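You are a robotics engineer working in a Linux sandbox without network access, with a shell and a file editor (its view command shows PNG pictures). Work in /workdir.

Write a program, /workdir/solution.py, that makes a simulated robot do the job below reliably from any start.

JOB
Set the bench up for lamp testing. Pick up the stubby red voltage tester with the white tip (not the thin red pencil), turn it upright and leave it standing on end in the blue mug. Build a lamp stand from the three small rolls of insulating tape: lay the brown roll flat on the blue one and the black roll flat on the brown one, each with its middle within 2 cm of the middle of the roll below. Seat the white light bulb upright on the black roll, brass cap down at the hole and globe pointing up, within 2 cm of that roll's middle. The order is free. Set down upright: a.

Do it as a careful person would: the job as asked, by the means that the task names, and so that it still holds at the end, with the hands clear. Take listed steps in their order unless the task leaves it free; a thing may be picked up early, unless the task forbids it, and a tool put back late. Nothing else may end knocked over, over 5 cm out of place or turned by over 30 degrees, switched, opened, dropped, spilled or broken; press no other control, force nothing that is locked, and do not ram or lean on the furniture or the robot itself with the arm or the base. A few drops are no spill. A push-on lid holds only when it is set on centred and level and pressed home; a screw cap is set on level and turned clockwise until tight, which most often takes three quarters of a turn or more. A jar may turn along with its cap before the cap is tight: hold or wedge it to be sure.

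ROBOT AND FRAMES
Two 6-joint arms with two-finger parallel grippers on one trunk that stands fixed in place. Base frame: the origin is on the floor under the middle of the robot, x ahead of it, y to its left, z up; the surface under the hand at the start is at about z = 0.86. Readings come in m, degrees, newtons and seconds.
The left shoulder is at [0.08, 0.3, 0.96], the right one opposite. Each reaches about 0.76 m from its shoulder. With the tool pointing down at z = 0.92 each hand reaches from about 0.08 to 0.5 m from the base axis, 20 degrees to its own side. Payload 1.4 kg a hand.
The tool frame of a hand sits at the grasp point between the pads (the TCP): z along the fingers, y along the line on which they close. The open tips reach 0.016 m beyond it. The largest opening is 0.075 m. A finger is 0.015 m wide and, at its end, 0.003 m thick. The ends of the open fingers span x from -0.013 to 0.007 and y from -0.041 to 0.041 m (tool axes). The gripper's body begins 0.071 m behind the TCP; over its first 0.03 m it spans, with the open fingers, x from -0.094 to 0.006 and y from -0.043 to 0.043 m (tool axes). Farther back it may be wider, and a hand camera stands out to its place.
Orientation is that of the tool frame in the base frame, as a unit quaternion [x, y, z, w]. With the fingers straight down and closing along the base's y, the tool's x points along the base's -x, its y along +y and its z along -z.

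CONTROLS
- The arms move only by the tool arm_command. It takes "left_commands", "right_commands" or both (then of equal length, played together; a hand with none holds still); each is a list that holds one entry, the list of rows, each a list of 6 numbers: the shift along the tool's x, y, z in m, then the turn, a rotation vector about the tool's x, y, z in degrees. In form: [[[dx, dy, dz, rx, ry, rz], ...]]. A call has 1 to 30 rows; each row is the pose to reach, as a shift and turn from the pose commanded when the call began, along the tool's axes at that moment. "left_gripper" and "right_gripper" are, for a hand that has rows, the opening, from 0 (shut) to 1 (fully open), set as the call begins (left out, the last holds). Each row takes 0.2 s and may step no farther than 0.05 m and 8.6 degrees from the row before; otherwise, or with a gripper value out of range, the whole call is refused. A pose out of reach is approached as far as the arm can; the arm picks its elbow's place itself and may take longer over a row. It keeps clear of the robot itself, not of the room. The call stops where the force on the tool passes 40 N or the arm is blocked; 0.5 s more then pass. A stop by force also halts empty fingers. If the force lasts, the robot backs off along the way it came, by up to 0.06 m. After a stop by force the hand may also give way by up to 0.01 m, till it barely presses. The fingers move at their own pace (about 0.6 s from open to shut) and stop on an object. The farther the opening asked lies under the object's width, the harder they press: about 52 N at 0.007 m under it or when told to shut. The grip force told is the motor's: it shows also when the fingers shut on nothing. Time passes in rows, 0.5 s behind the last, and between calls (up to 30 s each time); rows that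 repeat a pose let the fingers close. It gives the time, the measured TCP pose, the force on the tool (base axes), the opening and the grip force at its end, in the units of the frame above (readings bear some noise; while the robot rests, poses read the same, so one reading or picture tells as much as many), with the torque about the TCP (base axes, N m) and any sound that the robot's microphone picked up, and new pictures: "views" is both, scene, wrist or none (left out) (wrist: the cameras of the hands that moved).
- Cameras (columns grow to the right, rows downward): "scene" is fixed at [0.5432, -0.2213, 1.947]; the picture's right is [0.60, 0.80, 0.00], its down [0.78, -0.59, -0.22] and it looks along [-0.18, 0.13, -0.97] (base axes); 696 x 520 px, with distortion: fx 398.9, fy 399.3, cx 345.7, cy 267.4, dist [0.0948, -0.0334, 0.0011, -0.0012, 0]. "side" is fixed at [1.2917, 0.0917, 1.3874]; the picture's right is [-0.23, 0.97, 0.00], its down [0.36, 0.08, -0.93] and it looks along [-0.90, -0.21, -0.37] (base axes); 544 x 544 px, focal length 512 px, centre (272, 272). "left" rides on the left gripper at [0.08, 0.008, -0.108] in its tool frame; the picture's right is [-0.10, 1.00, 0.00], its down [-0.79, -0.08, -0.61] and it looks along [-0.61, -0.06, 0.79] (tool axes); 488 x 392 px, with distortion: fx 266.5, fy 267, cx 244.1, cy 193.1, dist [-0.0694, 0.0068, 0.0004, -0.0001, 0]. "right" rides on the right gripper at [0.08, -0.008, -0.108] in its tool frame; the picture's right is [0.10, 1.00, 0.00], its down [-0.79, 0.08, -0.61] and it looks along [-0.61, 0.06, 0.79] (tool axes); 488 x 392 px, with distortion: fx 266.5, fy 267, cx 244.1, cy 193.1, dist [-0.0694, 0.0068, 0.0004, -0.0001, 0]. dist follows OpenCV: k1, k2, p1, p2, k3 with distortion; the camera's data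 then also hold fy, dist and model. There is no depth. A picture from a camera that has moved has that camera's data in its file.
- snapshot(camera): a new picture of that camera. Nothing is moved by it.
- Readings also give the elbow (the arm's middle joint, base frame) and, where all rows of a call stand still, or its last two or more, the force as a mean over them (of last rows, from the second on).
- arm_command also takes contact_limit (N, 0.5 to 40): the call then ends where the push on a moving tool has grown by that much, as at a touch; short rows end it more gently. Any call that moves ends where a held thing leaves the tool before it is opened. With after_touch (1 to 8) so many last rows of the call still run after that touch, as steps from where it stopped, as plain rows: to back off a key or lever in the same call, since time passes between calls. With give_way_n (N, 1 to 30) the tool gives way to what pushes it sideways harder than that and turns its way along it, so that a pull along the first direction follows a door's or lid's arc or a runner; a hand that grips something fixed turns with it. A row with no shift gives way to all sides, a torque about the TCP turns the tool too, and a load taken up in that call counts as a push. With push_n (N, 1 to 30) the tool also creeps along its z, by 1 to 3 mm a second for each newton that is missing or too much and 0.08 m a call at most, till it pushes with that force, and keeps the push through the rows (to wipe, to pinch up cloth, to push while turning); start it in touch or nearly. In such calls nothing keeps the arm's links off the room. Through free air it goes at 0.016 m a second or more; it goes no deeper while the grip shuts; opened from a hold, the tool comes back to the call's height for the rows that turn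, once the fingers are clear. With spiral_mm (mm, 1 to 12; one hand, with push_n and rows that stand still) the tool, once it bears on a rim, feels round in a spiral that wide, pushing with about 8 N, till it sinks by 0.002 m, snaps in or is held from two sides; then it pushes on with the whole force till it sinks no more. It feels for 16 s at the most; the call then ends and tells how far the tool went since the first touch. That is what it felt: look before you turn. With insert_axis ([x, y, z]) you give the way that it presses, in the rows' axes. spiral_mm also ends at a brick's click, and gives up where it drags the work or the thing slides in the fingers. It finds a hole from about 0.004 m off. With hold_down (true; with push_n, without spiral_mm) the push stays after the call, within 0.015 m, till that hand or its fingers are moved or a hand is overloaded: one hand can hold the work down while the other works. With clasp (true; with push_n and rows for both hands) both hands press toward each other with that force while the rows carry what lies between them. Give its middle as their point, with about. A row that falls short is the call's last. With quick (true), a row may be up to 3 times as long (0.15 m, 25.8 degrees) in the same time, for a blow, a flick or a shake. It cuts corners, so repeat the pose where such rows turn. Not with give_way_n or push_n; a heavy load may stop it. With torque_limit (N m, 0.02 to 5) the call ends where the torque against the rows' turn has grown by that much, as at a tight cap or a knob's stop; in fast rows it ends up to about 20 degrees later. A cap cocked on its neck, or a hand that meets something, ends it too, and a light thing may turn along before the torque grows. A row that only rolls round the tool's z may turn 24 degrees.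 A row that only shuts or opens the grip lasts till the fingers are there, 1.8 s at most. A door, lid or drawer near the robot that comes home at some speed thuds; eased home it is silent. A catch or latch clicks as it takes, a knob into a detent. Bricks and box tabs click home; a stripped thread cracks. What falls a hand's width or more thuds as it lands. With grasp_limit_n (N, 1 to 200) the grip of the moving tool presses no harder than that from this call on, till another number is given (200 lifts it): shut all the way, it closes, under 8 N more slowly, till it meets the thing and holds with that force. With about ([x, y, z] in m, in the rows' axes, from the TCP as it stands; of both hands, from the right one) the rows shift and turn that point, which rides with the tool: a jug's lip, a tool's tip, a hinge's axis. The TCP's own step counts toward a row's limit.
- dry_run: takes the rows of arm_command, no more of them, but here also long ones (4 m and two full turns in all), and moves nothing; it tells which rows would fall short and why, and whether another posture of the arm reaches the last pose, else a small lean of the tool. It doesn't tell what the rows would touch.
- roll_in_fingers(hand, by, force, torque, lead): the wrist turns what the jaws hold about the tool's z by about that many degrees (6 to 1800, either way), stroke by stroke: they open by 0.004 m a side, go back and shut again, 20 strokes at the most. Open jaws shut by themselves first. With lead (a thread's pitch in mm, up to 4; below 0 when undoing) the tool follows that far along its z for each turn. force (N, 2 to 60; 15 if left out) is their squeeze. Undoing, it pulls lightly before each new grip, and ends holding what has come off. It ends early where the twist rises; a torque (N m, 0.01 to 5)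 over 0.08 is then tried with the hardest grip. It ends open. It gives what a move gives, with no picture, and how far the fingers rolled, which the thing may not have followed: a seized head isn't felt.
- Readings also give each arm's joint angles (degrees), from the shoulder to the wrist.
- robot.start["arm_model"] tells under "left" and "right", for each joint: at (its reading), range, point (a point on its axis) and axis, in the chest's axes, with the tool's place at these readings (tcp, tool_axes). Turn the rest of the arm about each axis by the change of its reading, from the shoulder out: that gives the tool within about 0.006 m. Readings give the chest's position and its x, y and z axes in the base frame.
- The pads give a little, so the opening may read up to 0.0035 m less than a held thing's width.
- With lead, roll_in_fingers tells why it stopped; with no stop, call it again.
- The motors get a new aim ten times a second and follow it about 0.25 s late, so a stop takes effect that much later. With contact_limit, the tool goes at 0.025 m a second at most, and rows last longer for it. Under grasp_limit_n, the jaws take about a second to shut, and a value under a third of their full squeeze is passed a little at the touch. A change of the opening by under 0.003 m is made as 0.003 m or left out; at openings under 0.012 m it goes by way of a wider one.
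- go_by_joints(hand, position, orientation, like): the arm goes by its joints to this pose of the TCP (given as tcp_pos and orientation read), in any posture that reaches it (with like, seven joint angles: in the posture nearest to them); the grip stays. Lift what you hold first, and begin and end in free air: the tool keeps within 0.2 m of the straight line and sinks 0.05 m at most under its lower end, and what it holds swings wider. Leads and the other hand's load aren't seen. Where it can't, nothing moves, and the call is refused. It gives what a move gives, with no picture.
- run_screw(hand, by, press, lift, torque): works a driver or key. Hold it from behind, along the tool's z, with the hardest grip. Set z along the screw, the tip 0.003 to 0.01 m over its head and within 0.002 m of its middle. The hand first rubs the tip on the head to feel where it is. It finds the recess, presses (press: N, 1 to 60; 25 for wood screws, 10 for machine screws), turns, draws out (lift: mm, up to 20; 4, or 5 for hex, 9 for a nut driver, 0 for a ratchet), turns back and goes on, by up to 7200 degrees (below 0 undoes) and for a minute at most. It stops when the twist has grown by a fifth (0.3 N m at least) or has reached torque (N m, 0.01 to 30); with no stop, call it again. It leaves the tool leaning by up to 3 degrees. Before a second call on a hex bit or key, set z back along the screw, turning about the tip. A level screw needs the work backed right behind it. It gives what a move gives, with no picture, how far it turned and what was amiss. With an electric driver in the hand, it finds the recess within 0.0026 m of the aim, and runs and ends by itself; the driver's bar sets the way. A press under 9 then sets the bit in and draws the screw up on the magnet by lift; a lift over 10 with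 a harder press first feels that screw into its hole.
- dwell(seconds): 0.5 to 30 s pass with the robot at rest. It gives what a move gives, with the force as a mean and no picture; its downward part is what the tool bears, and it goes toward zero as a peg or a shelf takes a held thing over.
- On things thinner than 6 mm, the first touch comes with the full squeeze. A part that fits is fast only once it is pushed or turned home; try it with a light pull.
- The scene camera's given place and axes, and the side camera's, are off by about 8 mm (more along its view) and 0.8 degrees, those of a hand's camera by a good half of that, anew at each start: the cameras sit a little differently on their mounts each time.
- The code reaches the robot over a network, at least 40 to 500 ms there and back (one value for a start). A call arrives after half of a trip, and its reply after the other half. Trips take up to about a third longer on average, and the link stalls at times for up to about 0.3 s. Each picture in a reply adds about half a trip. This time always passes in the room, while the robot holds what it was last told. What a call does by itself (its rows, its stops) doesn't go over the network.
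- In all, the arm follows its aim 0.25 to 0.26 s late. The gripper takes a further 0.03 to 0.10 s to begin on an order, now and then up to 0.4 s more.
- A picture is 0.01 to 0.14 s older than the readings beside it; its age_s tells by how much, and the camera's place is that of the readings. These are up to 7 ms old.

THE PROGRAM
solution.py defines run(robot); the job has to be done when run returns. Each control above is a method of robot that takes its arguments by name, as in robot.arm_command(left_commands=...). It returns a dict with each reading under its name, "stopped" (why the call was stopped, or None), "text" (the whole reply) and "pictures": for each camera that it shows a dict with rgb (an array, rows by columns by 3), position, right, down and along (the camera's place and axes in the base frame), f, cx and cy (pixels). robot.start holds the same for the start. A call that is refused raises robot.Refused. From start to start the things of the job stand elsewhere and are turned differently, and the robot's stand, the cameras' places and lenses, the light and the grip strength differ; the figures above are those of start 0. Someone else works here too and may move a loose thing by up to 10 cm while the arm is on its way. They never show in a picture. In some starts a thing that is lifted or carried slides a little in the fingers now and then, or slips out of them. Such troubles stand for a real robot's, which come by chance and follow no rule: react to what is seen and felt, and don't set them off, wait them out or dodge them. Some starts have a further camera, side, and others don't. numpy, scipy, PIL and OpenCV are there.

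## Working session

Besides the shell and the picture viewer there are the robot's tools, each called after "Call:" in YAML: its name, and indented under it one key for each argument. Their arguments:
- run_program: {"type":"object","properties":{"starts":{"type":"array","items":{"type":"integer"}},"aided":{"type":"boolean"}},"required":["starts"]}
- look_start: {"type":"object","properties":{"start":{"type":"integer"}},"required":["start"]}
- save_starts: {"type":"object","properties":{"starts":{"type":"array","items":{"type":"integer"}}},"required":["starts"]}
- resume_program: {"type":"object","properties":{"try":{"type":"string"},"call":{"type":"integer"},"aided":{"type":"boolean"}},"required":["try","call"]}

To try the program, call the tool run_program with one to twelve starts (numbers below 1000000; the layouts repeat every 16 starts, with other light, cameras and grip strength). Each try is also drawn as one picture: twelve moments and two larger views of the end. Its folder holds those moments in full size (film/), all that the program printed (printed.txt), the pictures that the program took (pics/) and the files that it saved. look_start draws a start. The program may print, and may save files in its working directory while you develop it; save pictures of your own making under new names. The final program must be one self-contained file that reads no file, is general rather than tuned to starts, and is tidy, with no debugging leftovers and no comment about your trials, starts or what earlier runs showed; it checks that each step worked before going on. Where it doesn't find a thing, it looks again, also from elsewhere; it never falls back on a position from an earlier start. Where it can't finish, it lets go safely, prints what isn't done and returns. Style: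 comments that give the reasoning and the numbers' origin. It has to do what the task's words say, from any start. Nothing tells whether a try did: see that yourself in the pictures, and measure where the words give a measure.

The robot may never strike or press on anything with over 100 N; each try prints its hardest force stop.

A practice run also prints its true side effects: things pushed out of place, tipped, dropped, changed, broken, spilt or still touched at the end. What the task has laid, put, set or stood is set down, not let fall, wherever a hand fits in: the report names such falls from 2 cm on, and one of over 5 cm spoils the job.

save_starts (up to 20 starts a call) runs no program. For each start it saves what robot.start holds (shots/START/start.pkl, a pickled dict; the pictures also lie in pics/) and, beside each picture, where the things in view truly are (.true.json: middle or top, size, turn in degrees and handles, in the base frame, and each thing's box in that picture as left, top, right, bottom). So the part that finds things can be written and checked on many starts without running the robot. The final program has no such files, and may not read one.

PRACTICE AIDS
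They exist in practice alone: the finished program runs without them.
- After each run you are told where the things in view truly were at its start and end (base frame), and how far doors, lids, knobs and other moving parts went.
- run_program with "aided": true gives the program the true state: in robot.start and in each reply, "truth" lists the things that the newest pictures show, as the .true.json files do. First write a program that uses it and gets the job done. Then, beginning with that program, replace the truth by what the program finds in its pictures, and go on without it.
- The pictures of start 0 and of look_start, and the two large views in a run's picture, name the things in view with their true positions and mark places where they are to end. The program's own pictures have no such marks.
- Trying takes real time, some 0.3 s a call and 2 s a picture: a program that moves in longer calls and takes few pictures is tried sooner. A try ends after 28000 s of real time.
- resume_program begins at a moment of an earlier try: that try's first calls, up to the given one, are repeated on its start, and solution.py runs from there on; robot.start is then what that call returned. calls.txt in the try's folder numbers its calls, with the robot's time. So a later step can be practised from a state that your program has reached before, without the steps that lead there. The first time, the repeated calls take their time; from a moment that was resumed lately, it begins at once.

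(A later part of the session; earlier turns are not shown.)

```bash
cd /workdir; sed -n 1432,1800p solution.py
```

```text
        return points


# ----------------------------------------------------------------------------- the job

STEPS = {"tester": "stand the voltage tester in the mug", "brown roll": "lay the brown roll on the blue one",
         "black roll": "lay the black roll on the brown one", "bulb": "seat the bulb on the black roll"}
CENTRED = 0.012      # the job allows 2 cm; the rest is left for errors of measurement
TRIES = 8            # for each step


class Job:
    """Does the steps with the two hands, and begins one again when it goes wrong."""

    def __init__(self, robot):
        self.hands = [Hand(robot, "right"), Hand(robot, "left")]
        self.bench = Bench(robot, self.hands)
        self.planner = Planner(self.bench)
        self.taken = None          # when the load was taken: its pose, the tool's, and the hand's error

    # ------------------------------------------------------------------ getting about

    def travel(self, hand, goal):
        """Goes a clear way to the goal, at 9 cm a second with a load and half as fast again without."""
        points = self.planner.way(hand, goal)
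        if np.linalg.norm(goal.p - hand.pose.p) > 0.1:
            hand.lag = np.zeros(3)       # it held only for the posture that is left
        hand.move(*points, step=0.018 if hand.load else 0.027)

    def park(self, but=None):
        for hand in self.hands:
            if hand is not but and np.linalg.norm(hand.pose.p - hand.parking.p) > 0.05:
                self.travel(hand, hand.parking)

    def overview(self):
        """Parks both arms and finds the things anew; with the hands' cameras, if one is missing."""
        self.park()
        for _ in range(2):
            seen = self.bench.survey()
            missing = [name for name in SHAPES if name not in seen
                       and (name not in self.bench.things or not self.bench.above(name))]
            if not missing:
                return
        for hand, head, (out, tilt) in itertools.product(self.hands, (-25, 0, 25), ((0.38, 10), (0.5, 35))):
            if missing:
                self.park(but=hand)
                self.travel(hand, hand.within_reach(hand.arm.from_polar([head, out, TABLE + 0.23, tilt, 0, 0])))
                hand.shoot()
                missing = [name for name in missing if not self.bench.scan(hand, name)]
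        self.park()
        for name in missing:
            self.bench.things.pop(name, None)

    def begin(self):
        """The hands start low among the things: straight up first, then back and aside."""
        for hand in self.hands:
            lifted = hand.pose.shifted(0.07 * UP)
            drawn_in = hand.arm.from_polar([hand.arm.head_to(lifted.p), *hand.arm.polar(hand.parking)[1:]])
            hand.move(lifted, drawn_in, hand.parking)
            hand.shoot()

    # ------------------------------------------------------------------ taking

    def advance(self, name):
        """Moves the thing toward its goal, or first moves aside what is in the way of that."""
        bench, planner = self.bench, self.planner
        on_top = set(bench.above(name) + bench.above(BASES[name])) - {name}
        plan = None if on_top else planner.plan(name, self.hands)
        if on_top:
            plan = planner.plan(max(on_top, key=lambda other: bench.things[other].p[2]), self.hands, aside=True)
        elif name != "bulb" and "bulb" in bench.things and not self.is_done("bulb") and planner.is_crowded(name, plan):
            plan = planner.plan("bulb", self.hands, aside=True) or plan
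        if plan is None:
            raise Trouble("the arms find no way to do it")
        self.transfer(plan.hand, plan.name, plan.grasp, aside=plan.name != name)

    def transfer(self, hand, name, grasp, aside):
        """Takes the thing and sets it down: at its goal, aside, or where a better grip can be had."""
        self.park(but=hand)
        with self.noting_failure(name, grasp):
            self.find_with(hand, name, grasp)
            plan = self.planner.plan(name, [hand], aside)
            if plan is None:
                raise Trouble(f"the {name} is out of the {hand.name} hand's reach")
        with self.noting_failure(name, plan.grasp):
            self.close_in(hand, name, plan.grasp)
        self.take(hand, name)
        if plan.stop is None:
            self.deliver(hand, name)
        else:
            self.lay_down(hand, plan.stop)

    @contextlib.contextmanager
    def noting_failure(self, name, grasp):
        """A grip that fails is avoided from then on. That costs nothing if the thing was merely moved."""
        tool = self.bench.things[name] @ grasp
        try:
            yield
        except Trouble:
            self.planner.failed.append(tool)
            raise

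    def find_with(self, hand, name, grasp):
        """Brings the hand near, still above the mug and the bulb, and looks with both cameras
        whether anything was moved while it was on its way."""
        if hand.width < OPEN - 0.002:
            hand.grip(OPEN)
        entry = entry_pose(name, self.bench.things[name] @ grasp)
        self.travel(hand, self.planner.viewpoint(hand, entry, [name], margin=0.02, floor=SAFE_HEIGHT))
        self.bench.survey(NEARBY)
        hand.shoot()
        if self.bench.look_at(hand, name, around=True) is None:
            raise Trouble(f"the {name} is not where it was")

    def close_in(self, hand, name, grasp):
        """Brings the open fingers round the thing, 2 cm at a time and looking after every move:
        so short a push would not knock over anything that has just been put in their way."""
        stages = round(GRIPS[name].entry / 0.02)
        for left in range(stages, -1, -1):
            if not self.step_toward(hand, name, grasp, left / stages):
                raise Trouble(f"the fingers do not get round the {name}")
            if abs(hand.width - opening_for(name, grasp)) > 0.003:
                hand.grip(opening_for(name, grasp))

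    def step_toward(self, hand, name, grasp, share):
        """Moves and looks till the hand is seen to have this share of its entry left."""
        bench = self.bench
        goal = entry_pose(name, bench.things[name] @ grasp, share)
        if share == 1 and np.linalg.norm(goal.p - hand.pose.p) > 0.02:
            self.travel(hand, goal)
        for look in range(5):
            hand.settle(goal, height=(-0.005, 0.008) if share else (-0.002, 0.002))
            if np.linalg.norm(goal.p - hand.pose.p) > 0.012:
                return False             # something holds the hand back
            hand.shoot()
            moved = bench.look_at(hand, name)
            if moved is None and share < 1 and not bench.is_gone(bench.view(hand, name), name):
                moved = 0.0              # the fingers hide too much of it
            if moved is None or moved > 0.015:
                raise Trouble(f"the {name} has moved")
            goal = entry_pose(name, bench.things[name] @ grasp, share)
            # Along the jaws a roll leaves only 4 mm. Friction may never allow the very spot, so
            # each further look asks for half a millimetre less.
            miss, grace = (hand.pose.inverse() @ goal).p, 0.0005 * look
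            if abs(miss[1]) < 0.002 + grace and np.linalg.norm(miss) < (0.012 if share else 0.0035 + grace):
                return True
        return False

    def take(self, hand, name):
        """Grips and lifts the thing, checks by the opening that it is held, and looks how. The
        opening may read 3.5 mm under the thing's width; twice that means a miss."""
        grip, pose = GRIPS[name], self.bench.things[name]
        self.bench.handled.add(name)
        hand.grip(0.0, grasp_limit_n=grip.force)
        if abs(hand.width - grip.width) > 0.007:
            raise Trouble(f"the fingers shut to {1000 * hand.width:.0f} mm, which is not the {name}")
        hold = hand.pose.inverse() @ pose
        axis = unit(hold.R[:, 2] * [1, 0, 1])       # the pads centre and square it
        squared, creep = swing_onto(hold.R[:, 2], axis), grip.creep(angle_between(hold.R[:, 2], axis))
        hold = Pose(squared @ hold.p * [1, 0, 1] - creep * axis, squared @ hold.R)
        if grip.flat:                               # and turn a flat side of it to each pad
            hold = hold @ Pose(np.zeros(3), about(2, (heading(hold.R[1]) + 45) % 90 - 45))
        hand.load, hand.hold, self.taken = name, hold, (pose, hand.pose, hand.error)
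        hand.move(hand.within_reach(hand.pose.shifted(0.03 * UP)), step=0.01)
        hand.shoot()
        self.bench.check_hold(hand)
        self.bench.survey(NEARBY)

    # ------------------------------------------------------------------ setting down

    def placing(self, hand, stop=None):
        """The tool's poses for setting the load down, for the last 2 cm above that, and for
        hovering. The tester passes the mug's rim with its switch in the middle of the mouth."""
        tool = self.planner.placing(hand, hand.load, hand.hold, stop, least_slack=2)[1]
        if tool is None:
            raise Trouble(f"the {hand.load} cannot be set down as it is held")
        over = tool
        if hand.load == "tester" and stop is None:
            over = tool.shifted((self.bench.things["mug"].p - (tool @ hand.hold).apply(TESTER_BULK)) * [1, 1, 0])
        return tool, over.shifted(0.02 * UP), hand.within_reach(over.shifted(hover_height(hand.load, stop)))

    def deliver(self, hand, name):
        """Carries the thing to its goal, sets it down there and checks the result."""
        if not any(self.bring_over(hand, BASES[name]) for _ in range(4)):
            raise Trouble(f"the {BASES[name]} is not found, or keeps moving")
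        self.set_down(hand, self.placing(hand)[0], leeway=0.04 if name == "tester" else 0.012)
        if name == "tester":
            self.overview()
        else:
            pile = [name] + self.bench.below(name)
            self.travel(hand, self.planner.viewpoint(hand, hand.pose, pile))
            hand.shoot()
            self.bench.inspect(hand, pile)

    def bring_over(self, hand, base):
        """Brings the load to 2 cm above its goal. False if the goal turns out to be elsewhere."""
        bench = self.bench
        self.travel(hand, self.planner.viewpoint(hand, self.placing(hand)[2], [base], margin=0.005))
        hand.shoot()
        bench.check_hold(hand)
        if not self.is_in_place(hand, base, around=True):
            self.planner.blind.append(hand.pose.p)
            return False
        if base in BASES and not self.is_done(base):
            raise Trouble(f"the {base} is off its place")
        place, hover = bench.things[base].p, self.placing(hand)[2]
        self.travel(hand, hover)
        hand.settle(hover, height=(-0.008, 0.008), tries=2)
        hand.shoot()
        bench.check_hold(hand)
        if base == "mug":
            # Over the rim only the scene camera sees the mug; the hand's does so again further down.
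            bench.survey(NEARBY)
            if apart(place, bench.things[base].p) > 0.01:
                return False
            _, inside, hover = self.placing(hand)
            hand.settle(hover, height=(-0.008, 0.008), tries=2)
            hand.settle(inside, height=(-0.008, 0.008), tries=2)
            hand.shoot()
        if self.is_in_place(hand, base):
            return True
        hand.move(hover, step=0.01)
        return False

    def is_in_place(self, hand, name, around=False):
        """Whether a goal is where it was noted. If neither camera sees it, it is taken to be
        hidden by the load only at the last look, and only if no bare wood shows in its stead."""
        bench, place = self.bench, self.bench.things[name].p
        if bench.look_at(hand, name, around) is None and name not in bench.survey(NEARBY):
            return not around and not bench.is_gone(bench.view(hand, name), name)
        return apart(place, bench.things[name].p) < 0.015

    def lay_down(self, hand, stop):
        """Sets the load down on the bench, to be taken again later."""
        self.travel(hand, self.placing(hand, stop)[2])
        hand.shoot()
        self.bench.check_hold(hand)
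        self.set_down(hand, self.placing(hand, stop)[0], leeway=0.015)

    def set_down(self, hand, tool, leeway):
        """Lets go only if the load bears within `leeway` of the goal's height: less than any thing
        or rim that it could have landed on would raise it."""
        if self.lower(hand, tool) > leeway:
            raise Trouble(f"something is in the way of the {hand.load}")
        self.release(hand)

    @staticmethod
    def lower(hand, tool):
        """Lowers the load till it bears, and returns how far above the goal that is. The arm is so
        soft (about 0.4 N a millimetre) that aiming 3 to 7 mm too deep presses with 1 to 3 N.
        A load that has drifted on the way down is lifted once more and aimed off by that much."""
        hand.settle(tool.shifted(0.01 * UP), height=(-0.006, 1.0), tries=2)
        for again in (True, False):
            hand.move(tool.shifted(-0.003 * UP), step=0.004)
            if hand.pose.p[2] > tool.p[2] + 0.001:
                hand.move(tool.shifted(-0.007 * UP), step=0.004)
            drift = hand.pose.p - tool.p
            if not again or math.hypot(*drift[:2]) < 0.005 or drift[2] > 0.008:
                return drift[2]
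            hand.move(tool.shifted(0.015 * UP), step=0.004)
            hand.lag = hand.lag - drift * [1, 1, 0]
            hand.move(tool.shifted(0.01 * UP), step=0.004)

    def release(self, hand):
        """Opens the fingers and backs out the way they would come in."""
        name, tool = hand.load, hand.pose
        self.bench.things[name], hand.load = self.bench.at_rest(name, tool @ hand.hold), None
        hand.grip(min(OPEN, hand.width + 0.025))
        hand.move(entry_pose(name, tool).shifted(0.005 * UP), step=0.008)

    # ------------------------------------------------------------------ when something goes wrong

    def put_back(self, hand):
        """Sets the load down where it was taken: as it lay, or else with the tool as it was."""
        name, (origin, taken_at, error) = hand.load, self.taken
        corners, mug = SHAPES[name].corners(), self.bench.things["mug"]
        bottom = (hand.pose @ hand.hold).apply(corners)[:, 2].min()
        in_mug = apart((hand.pose @ hand.hold).p, mug.p) < MUG_R
        rise = max(0.02, TABLE + MUG_H + 0.03 - bottom if in_mug else 0.0)
        hand.move(hand.within_reach(hand.pose.shifted(rise * UP)), step=0.01)
        hand.error = error
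        sunk = origin.apply(corners)[:, 2].min() - (taken_at @ hand.hold).apply(corners)[:, 2].min()
        tool = self.planner.placing(hand, name, hand.hold, origin, least_slack=2)[1] or taken_at.shifted(sunk * UP)
        self.travel(hand, hand.within_reach(tool.shifted(0.02 * UP)))
        self.lower(hand, tool)
        self.release(hand)

    @staticmethod
    def back_out(hand):
        """Opens the fingers and draws them back and up, clear of whatever is between them."""
        hand.grip(OPEN)
        hand.move(hand.within_reach(hand.pose.shifted(0.025 * UP - 0.04 * hand.pose.R[:, 2])), step=0.01)

    def clear_up(self):
        """Empties the hands, draws their fingers clear and looks at the whole bench again."""
        for _ in range(4):
            try:
                for hand in self.hands:
                    if hand.load:
                        self.put_back(hand)
                    elif hand.width < OPEN - 0.002 or self.planner.room(hand, hand.pose, self.bench.balls()) < 0.01:
                        self.back_out(hand)
                return self.overview()
            except Trouble as trouble:
                print(f"While clearing up: {trouble}.")
        raise Trouble("the hands cannot be brought clear")

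    def let_go(self):
        """The last resort: what is still held is lowered till it bears, and let go. Friction swamps
        so light a touch in the force reading; it shows in the hand staying 12 mm behind its goal."""
        for hand in self.hands:
            if hand.load:
                hand.load, goal = None, hand.pose
                with contextlib.suppress(Trouble):
                    while hand.pose.p[2] < goal.p[2] + 0.012 and goal.p[2] > TABLE - 0.02:
                        goal = goal.shifted(-0.008 * UP)
                        hand.move(goal, step=0.004)
                with contextlib.suppress(Trouble):
                    self.back_out(hand)

    # ------------------------------------------------------------------ the whole

    def is_done(self, name):
        """Whether a step holds, by where the things were last seen."""
        things = self.bench.things
        if name not in things or BASES[name] not in things:
            return False
        pose, base = things[name], things[BASES[name]]
        if name == "tester":
            return is_upright(pose) and apart(pose.p, base.p) < MUG_R
        return (apart(pose.p, base.p) < CENTRED and abs(pose.p[2] - base.p[2] - ROLL_H) < 0.006
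                and angle_between(pose.R[:, 2], UP) < 6)

    def next_step(self, tries):
        """The tester comes first, so that no hand works beside the finished lamp stand."""
        things = self.bench.things
        for name, base in BASES.items():
            ready = name in things and base in things and (base not in BASES or self.is_done(base))
            if ready and not self.is_done(name) and tries[name] < TRIES:
                return name
        return None

    def work(self):
        """Does one step after the other, till a look at the whole bench shows none left."""
        tries = dict.fromkeys(STEPS, 0)
        with contextlib.suppress(Trouble):
            self.begin()
        while True:
            self.clear_up()
            if self.next_step(tries) is None:
                return
            try:
                while name := self.next_step(tries):
                    tries[name] += 1
                    self.advance(name)
            except Trouble as trouble:
                print(f"While trying to {STEPS[name]}: {trouble}.")


def run(robot):
    job = Job(robot)
    try:
        job.work()
    except Exception as error:         # whatever it was, nothing may be left hanging in the fingers
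        print(f"Giving up: {error}.")
        job.let_go()
    undone = [text for name, text in STEPS.items() if not job.is_done(name)]
    print("Not done: " + "; ".join(undone) + "." if undone else "The bench is set up for lamp testing.")
```

Call:
run_program:
  starts: [3204,3221,3238,3255,3272,3289,3306,3323,3340,3357,3374,3391]

```text
start 3204: the program ran to its end; ended at 319 s after 172 calls; force stops 0; side effects: none; picture: runs/025_start3204/film.png
truly, at the start (base frame, m): voltage pen middle [0.4, 0.147, 0.87], turned -58.0 degrees; mug middle [0.589, 0.181, 0.907], turned 14.0 degrees; roll of insulating tape middle [0.386, -0.229, 0.869], turned 91.0 degrees; roll of insulating tape middle [0.512, -0.035, 0.869], turned -11.0 degrees; roll of insulating tape middle [0.392, -0.048, 0.869], turned 4.0 degrees; lamp marked a middle [0.587, -0.172, 0.906], turned 103.0 degrees; voltage pen power switch middle [0.381, 0.177, 0.884], turned to -7.0 degrees (shut -7.0, open 7.0); carcass rail middle [0.75, 0.35, 0.878], turned -93.0 degrees; left dowel middle [0.744, 0.14, 0.906], slid to 0.0 (shut 0.0, open 0.012); left rail bracket middle [0.762, 0.429, 0.903], turned to -0.0 degrees (shut 0.0, open 90.0); dowelled rail middle [0.75, 0.07, 0.878], turned -85.0 degrees
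truly, at the end (base frame, m): voltage pen middle [0.568, 0.176, 0.942], turned -12.0 degrees; mug middle [0.589, 0.181, 0.907], turned 14.0 degrees; roll of insulating tape middle [0.513, -0.04, 0.888], turned 116.0 degrees; roll of insulating tape middle [0.514, -0.039, 0.869], turned -10.0 degrees; roll of insulating tape middle [0.517, -0.037, 0.907], turned -5.0 degrees; lamp marked a middle [0.52, -0.035, 0.963], turned 122.0 degrees
truly, parts that move: voltage pen power switch turns from -7 (shut) to 7 (open) degrees: -7 at the start, -7 to -6.9 on the way, -7 at the end; left dowel slides from 0 (shut) to 12 (open) mm: 0 at the start, 0 to 0 on the way, 0 at the end; left rail bracket turns from 0 (shut) to 90 (open) degrees: -0 at the start, -0 to -0 on the way, -0 at the end; right dowel slides from 0 (shut) to 12 (open) mm: 0 at the start, 0 to 0 on the way, 0 at the end; right rail screw slides from 0 (shut) to 16 (open) mm: 0 at the start, 0 to 0 on the way, 0 at the end; right rail bracket turns from 0 (shut) to 90 (open) degrees: -0 at the start, -0 to -0 on the way, -0 at the end
While trying to stand the voltage tester in the mug: the tester slipped out of the fingers.
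While trying to lay the brown roll on the blue one: the brown roll has moved.
The bench is set up for lamp testing.

start 3221: the program ran to its end; ended at 306 s after 162 calls; force stops 0; side effects: none; picture: runs/025_start3221/film.png
truly, at the start (base frame, m): voltage pen middle [0.515, 0.117, 0.87], turned -76.0 degrees; mug middle [0.64, -0.028, 0.907], turned 1.0 degrees; roll of insulating tape middle [0.461, -0.197, 0.869], turned 78.0 degrees; roll of insulating tape middle [0.633, -0.237, 0.869], turned -112.0 degrees; roll of insulating tape middle [0.485, -0.086, 0.869], turned -94.0 degrees; lamp marked a middle [0.633, -0.369, 0.906], turned 93.0 degrees; voltage pen power switch middle [0.506, 0.151, 0.884], turned to -7.0 degrees (shut -7.0, open 7.0); left rail screw middle [0.799, 0.33, 0.903], slid to 0.0 (shut 0.0, open 0.016); carcass rail middle [0.8, 0.25, 0.878], turned -93.0 degrees; right rail screw middle [0.791, 0.17, 0.903], slid to 0.0 (shut 0.0, open 0.016); left rail bracket middle [0.812, 0.329, 0.903], turned to -0.0 degrees (shut 0.0, open 90.0); right rail bracket middle [0.804, 0.17, 0.903], turned to -0.0 degrees (shut 0.0, open 90.0)
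truly, at the end (base frame, m): voltage pen middle [0.607, -0.022, 0.94], turned 156.0 degrees; mug middle [0.64, -0.028, 0.907], turned 2.0 degrees; roll of insulating tape middle [0.639, -0.237, 0.888], turned 69.0 degrees; roll of insulating tape middle [0.633, -0.237, 0.869], turned -112.0 degrees; roll of insulating tape middle [0.64, -0.236, 0.907], turned -114.0 degrees; lamp marked a middle [0.64, -0.236, 0.963], turned 113.0 degrees
truly, parts that move: voltage pen power switch turns from -7 (shut) to 7 (open) degrees: -7 at the start, -7 to -7 on the way, -7 at the end; left rail screw slides from 0 (shut) to 16 (open) mm: 0 at the start, 0 to 0 on the way, 0 at the end; right rail screw slides from 0 (shut) to 16 (open) mm: 0 at the start, 0 to 0 on the way, 0 at the end; left rail bracket turns from 0 (shut) to 90 (open) degrees: -0 at the start, -0 to -0 on the way, -0 at the end; right rail bracket turns from 0 (shut) to 90 (open) degrees: -0 at the start, -0 to -0 on the way, -0 at the end; left dowel slides from 0 (shut) to 12 (open) mm: 0 at the start, 0 to 0 on the way, 0 at the end; right dowel slides from 0 (shut) to 12 (open) mm: 0 at the start, 0 to 0 on the way, 0 at the end
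The bench is set up for lamp testing.

start 3238: the program ran to its end; ended at 383 s after 174 calls; force stops 0; side effects: none; picture: runs/025_start3238/film.png
truly, at the start (base frame, m): voltage pen middle [0.55, 0.275, 0.87], turned -27.0 degrees; mug middle [0.667, 0.079, 0.907], turned -179.0 degrees; roll of insulating tape middle [0.593, -0.137, 0.869], turned 71.0 degrees; roll of insulating tape middle [0.446, -0.1, 0.869], turned -148.0 degrees; roll of insulating tape middle [0.528, 0.008, 0.869], turned 154.0 degrees; lamp marked a middle [0.728, -0.258, 0.906], turned 95.0 degrees; voltage pen power switch middle [0.519, 0.291, 0.884], turned to -7.0 degrees (shut -7.0, open 7.0); front leg plate middle [0.78, -0.52, 0.877], turned -90.0 degrees
truly, at the end (base frame, m): voltage pen middle [0.668, 0.083, 0.941], turned 163.0 degrees; mug middle [0.667, 0.079, 0.907], turned -179.0 degrees; roll of insulating tape middle [0.445, -0.101, 0.888], turned 70.0 degrees; roll of insulating tape middle [0.446, -0.1, 0.869], turned -148.0 degrees; roll of insulating tape middle [0.448, -0.105, 0.907], turned 143.0 degrees; lamp marked a middle [0.449, -0.103, 0.963], turned 124.0 degrees
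truly, parts that move: voltage pen power switch turns from -7 (shut) to 7 (open) degrees: -7 at the start, -7 to -7 on the way, -7 at the end; right rail screw slides from 0 (shut) to 16 (open) mm: 0 at the start, 0 to 0 on the way, 0 at the end; right rail bracket turns from 0 (shut) to 90 (open) degrees: -0 at the start, -0 to -0 on the way, -0 at the end; left rail screw slides from 0 (shut) to 16 (open) mm: 0 at the start, 0 to 0 on the way, 0 at the end; left rail bracket turns from 0 (shut) to 90 (open) degrees: -0 at the start, -0 to -0 on the way, -0 at the end; left dowel slides from 0 (shut) to 12 (open) mm: 0 at the start, 0 to 0 on the way, 0 at the end; right dowel slides from 0 (shut) to 12 (open) mm: 0 at the start, 0 to 0 on the way, 0 at the end
While trying to lay the brown roll on the blue one: the brown roll has moved.
The bench is set up for lamp testing.

start 3255: the program ran to its end; ended at 234 s after 133 calls; force stops 0; side effects: none; picture: runs/025_start3255/film.png
truly, at the start (base frame, m): voltage pen middle [0.5, 0.183, 0.87], turned 61.0 degrees; mug middle [0.62, 0.025, 0.907], turned 44.0 degrees; roll of insulating tape middle [0.467, -0.32, 0.869], turned 77.0 degrees; roll of insulating tape middle [0.565, -0.113, 0.869], turned 13.0 degrees; roll of insulating tape middle [0.453, -0.019, 0.869], turned 40.0 degrees; lamp marked a middle [0.635, -0.272, 0.906], turned 112.0 degrees; voltage pen power switch middle [0.483, 0.153, 0.884], turned to -7.0 degrees (shut -7.0, open 7.0); right rail screw middle [0.791, 0.22, 0.903], slid to 0.0 (shut 0.0, open 0.016); carcass rail middle [0.8, 0.3, 0.878], turned -93.0 degrees; left rail screw middle [0.799, 0.38, 0.903], slid to 0.0 (shut 0.0, open 0.016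); right rail bracket middle [0.804, 0.22, 0.903], turned to -0.0 degrees (shut 0.0, open 90.0); left rail bracket middle [0.812, 0.379, 0.903], turned to -0.0 degrees (shut 0.0, open 90.0); front leg plate middle [0.78, -0.52, 0.877], turned -90.0 degrees; left dowel middle [0.794, 0.09, 0.906], slid to 0.0 (shut 0.0, open 0.012)
truly, at the end (base frame, m): voltage pen middle [0.591, 0.023, 0.942], turned 149.0 degrees; mug middle [0.62, 0.025, 0.907], turned 44.0 degrees; roll of insulating tape middle [0.57, -0.112, 0.888], turned 117.0 degrees; roll of insulating tape middle [0.565, -0.113, 0.869], turned 13.0 degrees; roll of insulating tape middle [0.571, -0.111, 0.907], turned 39.0 degrees; lamp marked a middle [0.57, -0.111, 0.963], turned 131.0 degrees
truly, parts that move: voltage pen power switch turns from -7 (shut) to 7 (open) degrees: -7 at the start, -7 to -7 on the way, -7 at the end; right rail screw slides from 0 (shut) to 16 (open) mm: 0 at the start, 0 to 0 on the way, 0 at the end; left rail screw slides from 0 (shut) to 16 (open) mm: 0 at the start, 0 to 0 on the way, 0 at the end; right rail bracket turns from 0 (shut) to 90 (open) degrees: -0 at the start, -0 to -0 on the way, -0 at the end; left rail bracket turns from 0 (shut) to 90 (open) degrees: -0 at the start, -0 to -0 on the way, -0 at the end; left dowel slides from 0 (shut) to 12 (open) mm: 0 at the start, 0 to 0 on the way, 0 at the end; right dowel slides from 0 (shut) to 12 (open) mm: 0 at the start, 0 to 0 on the way, 0 at the end
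The bench is set up for lamp testing.

start 3272: the program ran to its end; ended at 233 s after 138 calls; force stops 0; side effects: none; picture: runs/025_start3272/film.png
truly, at the start (base frame, m): voltage pen middle [0.485, 0.194, 0.87], turned 69.0 degrees; mug middle [0.675, -0.028, 0.907], turned -109.0 degrees; roll of insulating tape middle [0.482, -0.182, 0.869], turned -160.0 degrees; roll of insulating tape middle [0.595, -0.275, 0.869], turned 59.0 degrees; roll of insulating tape middle [0.464, -0.06, 0.869], turned 137.0 degrees; lamp marked a middle [0.487, -0.306, 0.906], turned -101.0 degrees; voltage pen power switch middle [0.473, 0.161, 0.884], turned to -7.0 degrees (shut -7.0, open 7.0); left rail screw middle [0.799, 0.33, 0.903], slid to 0.0 (shut 0.0, open 0.016); carcass rail middle [0.8, 0.25, 0.878], turned -93.0 degrees; right rail screw middle [0.791, 0.17, 0.903], slid to 0.0 (shut 0.0, open 0.016); left rail bracket middle [0.812, 0.329, 0.903], turned to -0.0 degrees (shut 0.0, open 90.0); right rail bracket middle [0.804, 0.17, 0.903], turned to -0.0 degrees (shut 0.0, open 90.0)
truly, at the end (base frame, m): voltage pen middle [0.688, -0.02, 0.942], turned -87.0 degrees; mug middle [0.675, -0.028, 0.907], turned -109.0 degrees; roll of insulating tape middle [0.592, -0.274, 0.888], turned 170.0 degrees; roll of insulating tape middle [0.595, -0.275, 0.869], turned 59.0 degrees; roll of insulating tape middle [0.596, -0.275, 0.907], turned 97.0 degrees; lamp marked a middle [0.595, -0.275, 0.963], turned -100.0 degrees
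truly, parts that move: voltage pen power switch turns from -7 (shut) to 7 (open) degrees: -7 at the start, -7 to -7 on the way, -7 at the end; left rail screw slides from 0 (shut) to 16 (open) mm: 0 at the start, 0 to 0 on the way, 0 at the end; right rail screw slides from 0 (shut) to 16 (open) mm: 0 at the start, 0 to 0 on the way, 0 at the end; left rail bracket turns from 0 (shut) to 90 (open) degrees: -0 at the start, -0 to -0 on the way, -0 at the end; right rail bracket turns from 0 (shut) to 90 (open) degrees: -0 at the start, -0 to -0 on the way, -0 at the end; left dowel slides from 0 (shut) to 12 (open) mm: 0 at the start, 0 to 0 on the way, 0 at the end; right dowel slides from 0 (shut) to 12 (open) mm: 0 at the start, 0 to 0 on the way, 0 at the end; impact driver trigger slides from 0 (shut) to 8 (open) mm: -0 at the start, -0 to -0 on the way, -0 at the end
The bench is set up for lamp testing.

start 3289: the program ran to its end; ended at 349 s after 164 calls; force stops 0; side effects: none; picture: runs/025_start3289/film.png
truly, at the start (base frame, m): voltage pen middle [0.503, 0.137, 0.87], turned -177.0 degrees; mug middle [0.65, 0.029, 0.907], turned 85.0 degrees; roll of insulating tape middle [0.409, -0.245, 0.869], turned -8.0 degrees; roll of insulating tape middle [0.475, -0.138, 0.869], turned -172.0 degrees; roll of insulating tape middle [0.426, 0.001, 0.869], turned 10.0 degrees; lamp marked a middle [0.53, -0.311, 0.906], turned 106.0 degrees; voltage pen power switch middle [0.538, 0.139, 0.884], turned to -7.0 degrees (shut -7.0, open 7.0); right rail screw middle [0.741, 0.27, 0.903], slid to 0.0 (shut 0.0, open 0.016); carcass rail middle [0.75, 0.35, 0.878], turned -93.0 degrees; right rail bracket middle [0.754, 0.27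, 0.903], turned to -0.0 degrees (shut 0.0, open 90.0); left dowel middle [0.744, 0.14, 0.906], slid to 0.0 (shut 0.0, open 0.012); left rail bracket middle [0.762, 0.429, 0.903], turned to -0.0 degrees (shut 0.0, open 90.0); dowelled rail middle [0.75, 0.07, 0.878], turned -85.0 degrees
truly, at the end (base frame, m): voltage pen middle [0.634, 0.022, 0.942], turned 146.0 degrees; mug middle [0.65, 0.029, 0.907], turned 85.0 degrees; roll of insulating tape middle [0.475, -0.138, 0.888], turned 2.0 degrees; roll of insulating tape middle [0.475, -0.138, 0.869], turned -172.0 degrees; roll of insulating tape middle [0.475, -0.137, 0.907], turned -11.0 degrees; lamp marked a middle [0.474, -0.138, 0.963], turned 126.0 degrees
truly, parts that move: voltage pen power switch turns from -7 (shut) to 7 (open) degrees: -7 at the start, -7 to -7 on the way, -7 at the end; right rail screw slides from 0 (shut) to 16 (open) mm: 0 at the start, 0 to 0 on the way, 0 at the end; right rail bracket turns from 0 (shut) to 90 (open) degrees: -0 at the start, -0 to -0 on the way, -0 at the end; left dowel slides from 0 (shut) to 12 (open) mm: 0 at the start, 0 to 0 on the way, 0 at the end; left rail bracket turns from 0 (shut) to 90 (open) degrees: -0 at the start, -0 to -0 on the way, -0 at the end; right dowel slides from 0 (shut) to 12 (open) mm: 0 at the start, 0 to 0 on the way, 0 at the end; left rail screw slides from 0 (shut) to 16 (open) mm: 0 at the start, 0 to 0 on the way, 0 at the end; impact driver trigger slides from 0 (shut) to 8 (open) mm: -0 at the start, -0 to -0 on the way, -0 at the end
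The bench is set up for lamp testing.

start 3306: the program ran to its end; ended at 267 s after 138 calls; force stops 0; side effects: none; picture: runs/025_start3306/film.png
truly, at the start (base frame, m): voltage pen middle [0.435, 0.318, 0.87], turned 117.0 degrees; mug middle [0.683, 0.019, 0.907], turned -84.0 degrees; roll of insulating tape middle [0.442, -0.168, 0.869], turned -115.0 degrees; roll of insulating tape middle [0.567, -0.05, 0.869], turned 159.0 degrees; roll of insulating tape middle [0.427, 0.008, 0.869], turned 87.0 degrees; lamp marked a middle [0.658, -0.26, 0.906], turned 40.0 degrees; voltage pen power switch middle [0.451, 0.287, 0.884], turned to -7.0 degrees (shut -7.0, open 7.0); front leg plate middle [0.78, -0.47, 0.877], turned -90.0 degrees
truly, at the end (base frame, m): voltage pen middle [0.664, 0.04, 0.941], turned 161.0 degrees; mug middle [0.683, 0.019, 0.907], turned -84.0 degrees; roll of insulating tape middle [0.567, -0.048, 0.888], turned -113.0 degrees; roll of insulating tape middle [0.567, -0.05, 0.869], turned 159.0 degrees; roll of insulating tape middle [0.569, -0.045, 0.907], turned 68.0 degrees; lamp marked a middle [0.568, -0.045, 0.963], turned 71.0 degrees
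truly, parts that move: voltage pen power switch turns from -7 (shut) to 7 (open) degrees: -7 at the start, -7 to -7 on the way, -7 at the end; right rail screw slides from 0 (shut) to 16 (open) mm: 0 at the start, 0 to 0 on the way, 0 at the end; left rail screw slides from 0 (shut) to 16 (open) mm: 0 at the start, 0 to 0 on the way, 0 at the end; right rail bracket turns from 0 (shut) to 90 (open) degrees: -0 at the start, -0 to -0 on the way, -0 at the end; left rail bracket turns from 0 (shut) to 90 (open) degrees: -0 at the start, -0 to -0 on the way, -0 at the end; left dowel slides from 0 (shut) to 12 (open) mm: 0 at the start, 0 to 0 on the way, 0 at the end; right dowel slides from 0 (shut) to 12 (open) mm: 0 at the start, 0 to 0 on the way, 0 at the end; hot glue gun trigger slides from 0 (shut) to 8 (open) mm: -0 at the start, -0 to -0 on the way, -0 at the end
The bench is set up for lamp testing.

start 3323: the program ran to its end; ended at 287 s after 172 calls; force stops 0; side effects: none; picture: runs/025_start3323/film.png
truly, at the start (base frame, m): voltage pen middle [0.547, 0.276, 0.87], turned -170.0 degrees; mug middle [0.589, 0.144, 0.907], turned 50.0 degrees; roll of insulating tape middle [0.484, -0.331, 0.869], turned 63.0 degrees; roll of insulating tape middle [0.546, -0.087, 0.869], turned 18.0 degrees; roll of insulating tape middle [0.42, -0.016, 0.869], turned -157.0 degrees; lamp marked a middle [0.699, -0.272, 0.906], turned 180.0 degrees; voltage pen power switch middle [0.582, 0.282, 0.884], turned to -7.0 degrees (shut -7.0, open 7.0); front leg plate middle [0.73, -0.52, 0.877], turned -90.0 degrees; drawer front middle [0.75, 0.66, 0.869], turned -86.0 degrees; right dowel middle [0.756, -0.05, 0.906], slid to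 0.0 (shut 0.0, open 0.012); carcass rail middle [0.75, 0.3, 0.878], turned -93.0 degrees
truly, at the end (base frame, m): voltage pen middle [0.571, 0.141, 0.94], turned 100.0 degrees; mug middle [0.589, 0.14, 0.907], turned 49.0 degrees; roll of insulating tape middle [0.547, -0.088, 0.888], turned 80.0 degrees; roll of insulating tape middle [0.546, -0.087, 0.869], turned 18.0 degrees; roll of insulating tape middle [0.55, -0.086, 0.907], turned -166.0 degrees; lamp marked a middle [0.548, -0.084, 0.963], turned -164.0 degrees
truly, parts that move: voltage pen power switch turns from -7 (shut) to 7 (open) degrees: -7 at the start, -7 to -7 on the way, -7 at the end; right dowel slides from 0 (shut) to 12 (open) mm: 0 at the start, 0 to 0 on the way, 0 at the end; right rail screw slides from 0 (shut) to 16 (open) mm: 0 at the start, 0 to 0 on the way, 0 at the end; right rail bracket turns from 0 (shut) to 90 (open) degrees: -0 at the start, -0 to -0 on the way, -0 at the end; left dowel slides from 0 (shut) to 12 (open) mm: 0 at the start, 0 to 0 on the way, 0 at the end; left rail screw slides from 0 (shut) to 16 (open) mm: 0 at the start, 0 to 0 on the way, 0 at the end; left rail bracket turns from 0 (shut) to 90 (open) degrees: -0 at the start, -0 to -0 on the way, -0 at the end
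While trying to seat the bulb on the black roll: the bulb slipped out of the fingers.
The bench is set up for lamp testing.

start 3340: the program ran to its end; ended at 228 s after 139 calls; force stops 0; side effects: none; picture: runs/025_start3340/film.png
truly, at the start (base frame, m): voltage pen middle [0.475, 0.277, 0.87], turned -30.0 degrees; mug middle [0.487, 0.092, 0.907], turned -112.0 degrees; roll of insulating tape middle [0.543, -0.241, 0.869], turned 12.0 degrees; roll of insulating tape middle [0.637, -0.137, 0.869], turned -116.0 degrees; roll of insulating tape middle [0.487, -0.076, 0.869], turned -172.0 degrees; lamp marked a middle [0.747, -0.325, 0.906], turned 35.0 degrees; voltage pen power switch middle [0.445, 0.295, 0.884], turned to -7.0 degrees (shut -7.0, open 7.0); right rail screw middle [0.791, 0.22, 0.903], slid to 0.0 (shut 0.0, open 0.016); carcass rail middle [0.8, 0.3, 0.878], turned -93.0 degrees; right rail bracket middle [0.804, 0.22, 0.903], turned to -0.0 degrees (shut 0.0, open 90.0); left rail bracket middle [0.812, 0.379, 0.903], turned to -0.0 degrees (shut 0.0, open 90.0); front leg plate middle [0.78, -0.52, 0.877], turned -90.0 degrees; left dowel middle [0.794, 0.09, 0.906], slid to 0.0 (shut 0.0, open 0.012)
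truly, at the end (base frame, m): voltage pen middle [0.48, 0.113, 0.939], turned 161.0 degrees; mug middle [0.487, 0.092, 0.907], turned -112.0 degrees; roll of insulating tape middle [0.638, -0.137, 0.888], turned 31.0 degrees; roll of insulating tape middle [0.637, -0.137, 0.869], turned -116.0 degrees; roll of insulating tape middle [0.642, -0.137, 0.907], turned 168.0 degrees; lamp marked a middle [0.643, -0.133, 0.963], turned 56.0 degrees
truly, parts that move: voltage pen power switch turns from -7 (shut) to 7 (open) degrees: -7 at the start, -7 to -7 on the way, -7 at the end; right rail screw slides from 0 (shut) to 16 (open) mm: 0 at the start, 0 to 0 on the way, 0 at the end; right rail bracket turns from 0 (shut) to 90 (open) degrees: -0 at the start, -0 to -0 on the way, -0 at the end; left rail bracket turns from 0 (shut) to 90 (open) degrees: -0 at the start, -0 to -0 on the way, -0 at the end; left dowel slides from 0 (shut) to 12 (open) mm: 0 at the start, 0 to 0 on the way, 0 at the end; right dowel slides from 0 (shut) to 12 (open) mm: 0 at the start, 0 to 0 on the way, 0 at the end; left rail screw slides from 0 (shut) to 16 (open) mm: 0 at the start, 0 to 0 on the way, 0 at the end; hot glue gun trigger slides from 0 (shut) to 8 (open) mm: -0 at the start, -0 to -0 on the way, -0 at the end
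The bench is set up for lamp testing.

start 3357: the program ran to its end; ended at 256 s after 136 calls; force stops 0; side effects: none; picture: runs/025_start3357/film.png
truly, at the start (base frame, m): voltage pen middle [0.464, 0.101, 0.87], turned -67.0 degrees; mug middle [0.599, -0.025, 0.907], turned -52.0 degrees; roll of insulating tape middle [0.463, -0.407, 0.869], turned 103.0 degrees; roll of insulating tape middle [0.569, -0.198, 0.869], turned 63.0 degrees; roll of insulating tape middle [0.396, -0.087, 0.869], turned 175.0 degrees; lamp marked a middle [0.675, -0.249, 0.906], turned -9.0 degrees; voltage pen power switch middle [0.45, 0.133, 0.884], turned to -7.0 degrees (shut -7.0, open 7.0); left rail screw middle [0.749, 0.33, 0.903], slid to 0.0 (shut 0.0, open 0.016); carcass rail middle [0.75, 0.25, 0.878], turned -93.0 degrees; left rail bracket middle [0.762, 0.329, 0.903], turned to -0.0 degrees (shut 0.0, open 90.0); right rail screw middle [0.741, 0.17, 0.903], slid to 0.0 (shut 0.0, open 0.016); right rail bracket middle [0.754, 0.17, 0.903], turned to -0.0 degrees (shut 0.0, open 90.0); right dowel middle [0.756, -0.1, 0.906], slid to 0.0 (shut 0.0, open 0.012); front leg plate middle [0.73, -0.57, 0.877], turned -90.0 degrees; left dowel middle [0.744, 0.04, 0.906], slid to 0.0 (shut 0.0, open 0.012); dowelled rail middle [0.75, -0.03, 0.878], turned -85.0 degrees
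truly, at the end (base frame, m): voltage pen middle [0.573, -0.001, 0.941], turned 144.0 degrees; mug middle [0.599, -0.025, 0.907], turned -52.0 degrees; roll of insulating tape middle [0.568, -0.198, 0.888], turned 123.0 degrees; roll of insulating tape middle [0.569, -0.198, 0.869], turned 63.0 degrees; roll of insulating tape middle [0.569, -0.199, 0.907], turned 154.0 degrees; lamp marked a middle [0.571, -0.198, 0.963], turned -9.0 degrees
truly, parts that move: voltage pen power switch turns from -7 (shut) to 7 (open) degrees: -7 at the start, -7 to -7 on the way, -7 at the end; left rail screw slides from 0 (shut) to 16 (open) mm: 0 at the start, 0 to 0 on the way, 0 at the end; left rail bracket turns from 0 (shut) to 90 (open) degrees: -0 at the start, -0 to -0 on the way, -0 at the end; right rail screw slides from 0 (shut) to 16 (open) mm: 0 at the start, 0 to 0 on the way, 0 at the end; right rail bracket turns from 0 (shut) to 90 (open) degrees: -0 at the start, -0 to -0 on the way, -0 at the end; right dowel slides from 0 (shut) to 12 (open) mm: 0 at the start, 0 to 0 on the way, 0 at the end; left dowel slides from 0 (shut) to 12 (open) mm: 0 at the start, 0 to 0 on the way, 0 at the end
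The bench is set up for lamp testing.

start 3374: the program ran to its end; ended at 222 s after 132 calls; force stops 0; side effects: none; picture: runs/025_start3374/film.png
truly, at the start (base frame, m): voltage pen middle [0.588, 0.224, 0.87], turned 90.0 degrees; mug middle [0.617, 0.086, 0.907], turned 168.0 degrees; roll of insulating tape middle [0.583, -0.228, 0.869], turned 62.0 degrees; roll of insulating tape middle [0.478, -0.158, 0.869], turned -81.0 degrees; roll of insulating tape middle [0.441, -0.058, 0.869], turned -79.0 degrees; lamp marked a middle [0.707, -0.154, 0.906], turned 170.0 degrees; voltage pen power switch middle [0.588, 0.189, 0.884], turned to -7.0 degrees (shut -7.0, open 7.0); right rail screw middle [0.791, 0.22, 0.903], slid to 0.0 (shut 0.0, open 0.016); carcass rail middle [0.8, 0.3, 0.878], turned -93.0 degrees; right rail bracket middle [0.804, 0.22, 0.903], turned to -0.0 degrees (shut 0.0, open 90.0); front leg plate middle [0.78, -0.52, 0.877], turned -90.0 degrees; left dowel middle [0.794, 0.09, 0.906], slid to 0.0 (shut 0.0, open 0.012)
truly, at the end (base frame, m): voltage pen middle [0.62, 0.088, 0.941], turned 153.0 degrees; mug middle [0.617, 0.086, 0.907], turned 168.0 degrees; roll of insulating tape middle [0.48, -0.155, 0.888], turned 72.0 degrees; roll of insulating tape middle [0.478, -0.158, 0.869], turned -81.0 degrees; roll of insulating tape middle [0.482, -0.154, 0.907], turned -104.0 degrees; lamp marked a middle [0.48, -0.157, 0.963], turned 170.0 degrees
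truly, parts that move: voltage pen power switch turns from -7 (shut) to 7 (open) degrees: -7 at the start, -7 to -7 on the way, -7 at the end; right rail screw slides from 0 (shut) to 16 (open) mm: 0 at the start, 0 to 0 on the way, 0 at the end; right rail bracket turns from 0 (shut) to 90 (open) degrees: -0 at the start, -0 to -0 on the way, -0 at the end; left dowel slides from 0 (shut) to 12 (open) mm: 0 at the start, 0 to 0 on the way, 0 at the end; right dowel slides from 0 (shut) to 12 (open) mm: 0 at the start, 0 to 0 on the way, 0 at the end; left rail screw slides from 0 (shut) to 16 (open) mm: 0 at the start, 0 to 0 on the way, 0 at the end; left rail bracket turns from 0 (shut) to 90 (open) degrees: -0 at the start, -0 to -0 on the way, -0 at the end; impact driver trigger slides from 0 (shut) to 8 (open) mm: -0 at the start, -0 to -0 on the way, -0 at the end
The bench is set up for lamp testing.

start 3391: the program ran to its end; ended at 332 s after 193 calls; force stops 0; side effects: none; picture: runs/025_start3391/film.png
truly, at the start (base frame, m): voltage pen middle [0.464, 0.185, 0.87], turned -20.0 degrees; mug middle [0.497, 0.068, 0.907], turned -169.0 degrees; roll of insulating tape middle [0.392, -0.196, 0.869], turned 74.0 degrees; roll of insulating tape middle [0.655, -0.153, 0.869], turned 76.0 degrees; roll of insulating tape middle [0.448, -0.031, 0.869], turned 5.0 degrees; lamp marked a middle [0.566, -0.21, 0.906], turned -93.0 degrees; voltage pen power switch middle [0.431, 0.197, 0.884], turned to -7.0 degrees (shut -7.0, open 7.0); carcass rail middle [0.75, 0.3, 0.878], turned -93.0 degrees; right rail screw middle [0.741, 0.22, 0.903], slid to 0.0 (shut 0.0, open 0.016); left rail screw middle [0.749, 0.38,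 0.903], slid to 0.0 (shut 0.0, open 0.016); right rail bracket middle [0.754, 0.22, 0.903], turned to -0.0 degrees (shut 0.0, open 90.0); left rail bracket middle [0.762, 0.379, 0.903], turned to -0.0 degrees (shut 0.0, open 90.0); front leg plate middle [0.73, -0.52, 0.877], turned -90.0 degrees; left dowel middle [0.744, 0.09, 0.906], slid to 0.0 (shut 0.0, open 0.012); right dowel middle [0.756, -0.05, 0.906], slid to 0.0 (shut 0.0, open 0.012)
truly, at the end (base frame, m): voltage pen middle [0.499, 0.071, 0.941], turned 163.0 degrees; mug middle [0.497, 0.068, 0.907], turned -169.0 degrees; roll of insulating tape middle [0.656, -0.155, 0.888], turned 64.0 degrees; roll of insulating tape middle [0.655, -0.153, 0.869], turned 76.0 degrees; roll of insulating tape middle [0.662, -0.157, 0.907], turned -24.0 degrees; lamp marked a middle [0.661, -0.155, 0.963], turned -92.0 degrees
truly, parts that move: voltage pen power switch turns from -7 (shut) to 7 (open) degrees: -7 at the start, -7 to -7 on the way, -7 at the end; right rail screw slides from 0 (shut) to 16 (open) mm: 0 at the start, 0 to 0 on the way, 0 at the end; left rail screw slides from 0 (shut) to 16 (open) mm: 0 at the start, 0 to 0 on the way, 0 at the end; right rail bracket turns from 0 (shut) to 90 (open) degrees: -0 at the start, -0 to -0 on the way, -0 at the end; left rail bracket turns from 0 (shut) to 90 (open) degrees: -0 at the start, -0 to -0 on the way, -0 at the end; left dowel slides from 0 (shut) to 12 (open) mm: 0 at the start, 0 to 0 on the way, 0 at the end; right dowel slides from 0 (shut) to 12 (open) mm: 0 at the start, 0 to 0 on the way, 0 at the end; hot glue gun trigger slides from 0 (shut) to 8 (open) mm: -0 at the start, -0 to -0 on the way, -0 at the end
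The bench is set up for lamp testing.
```

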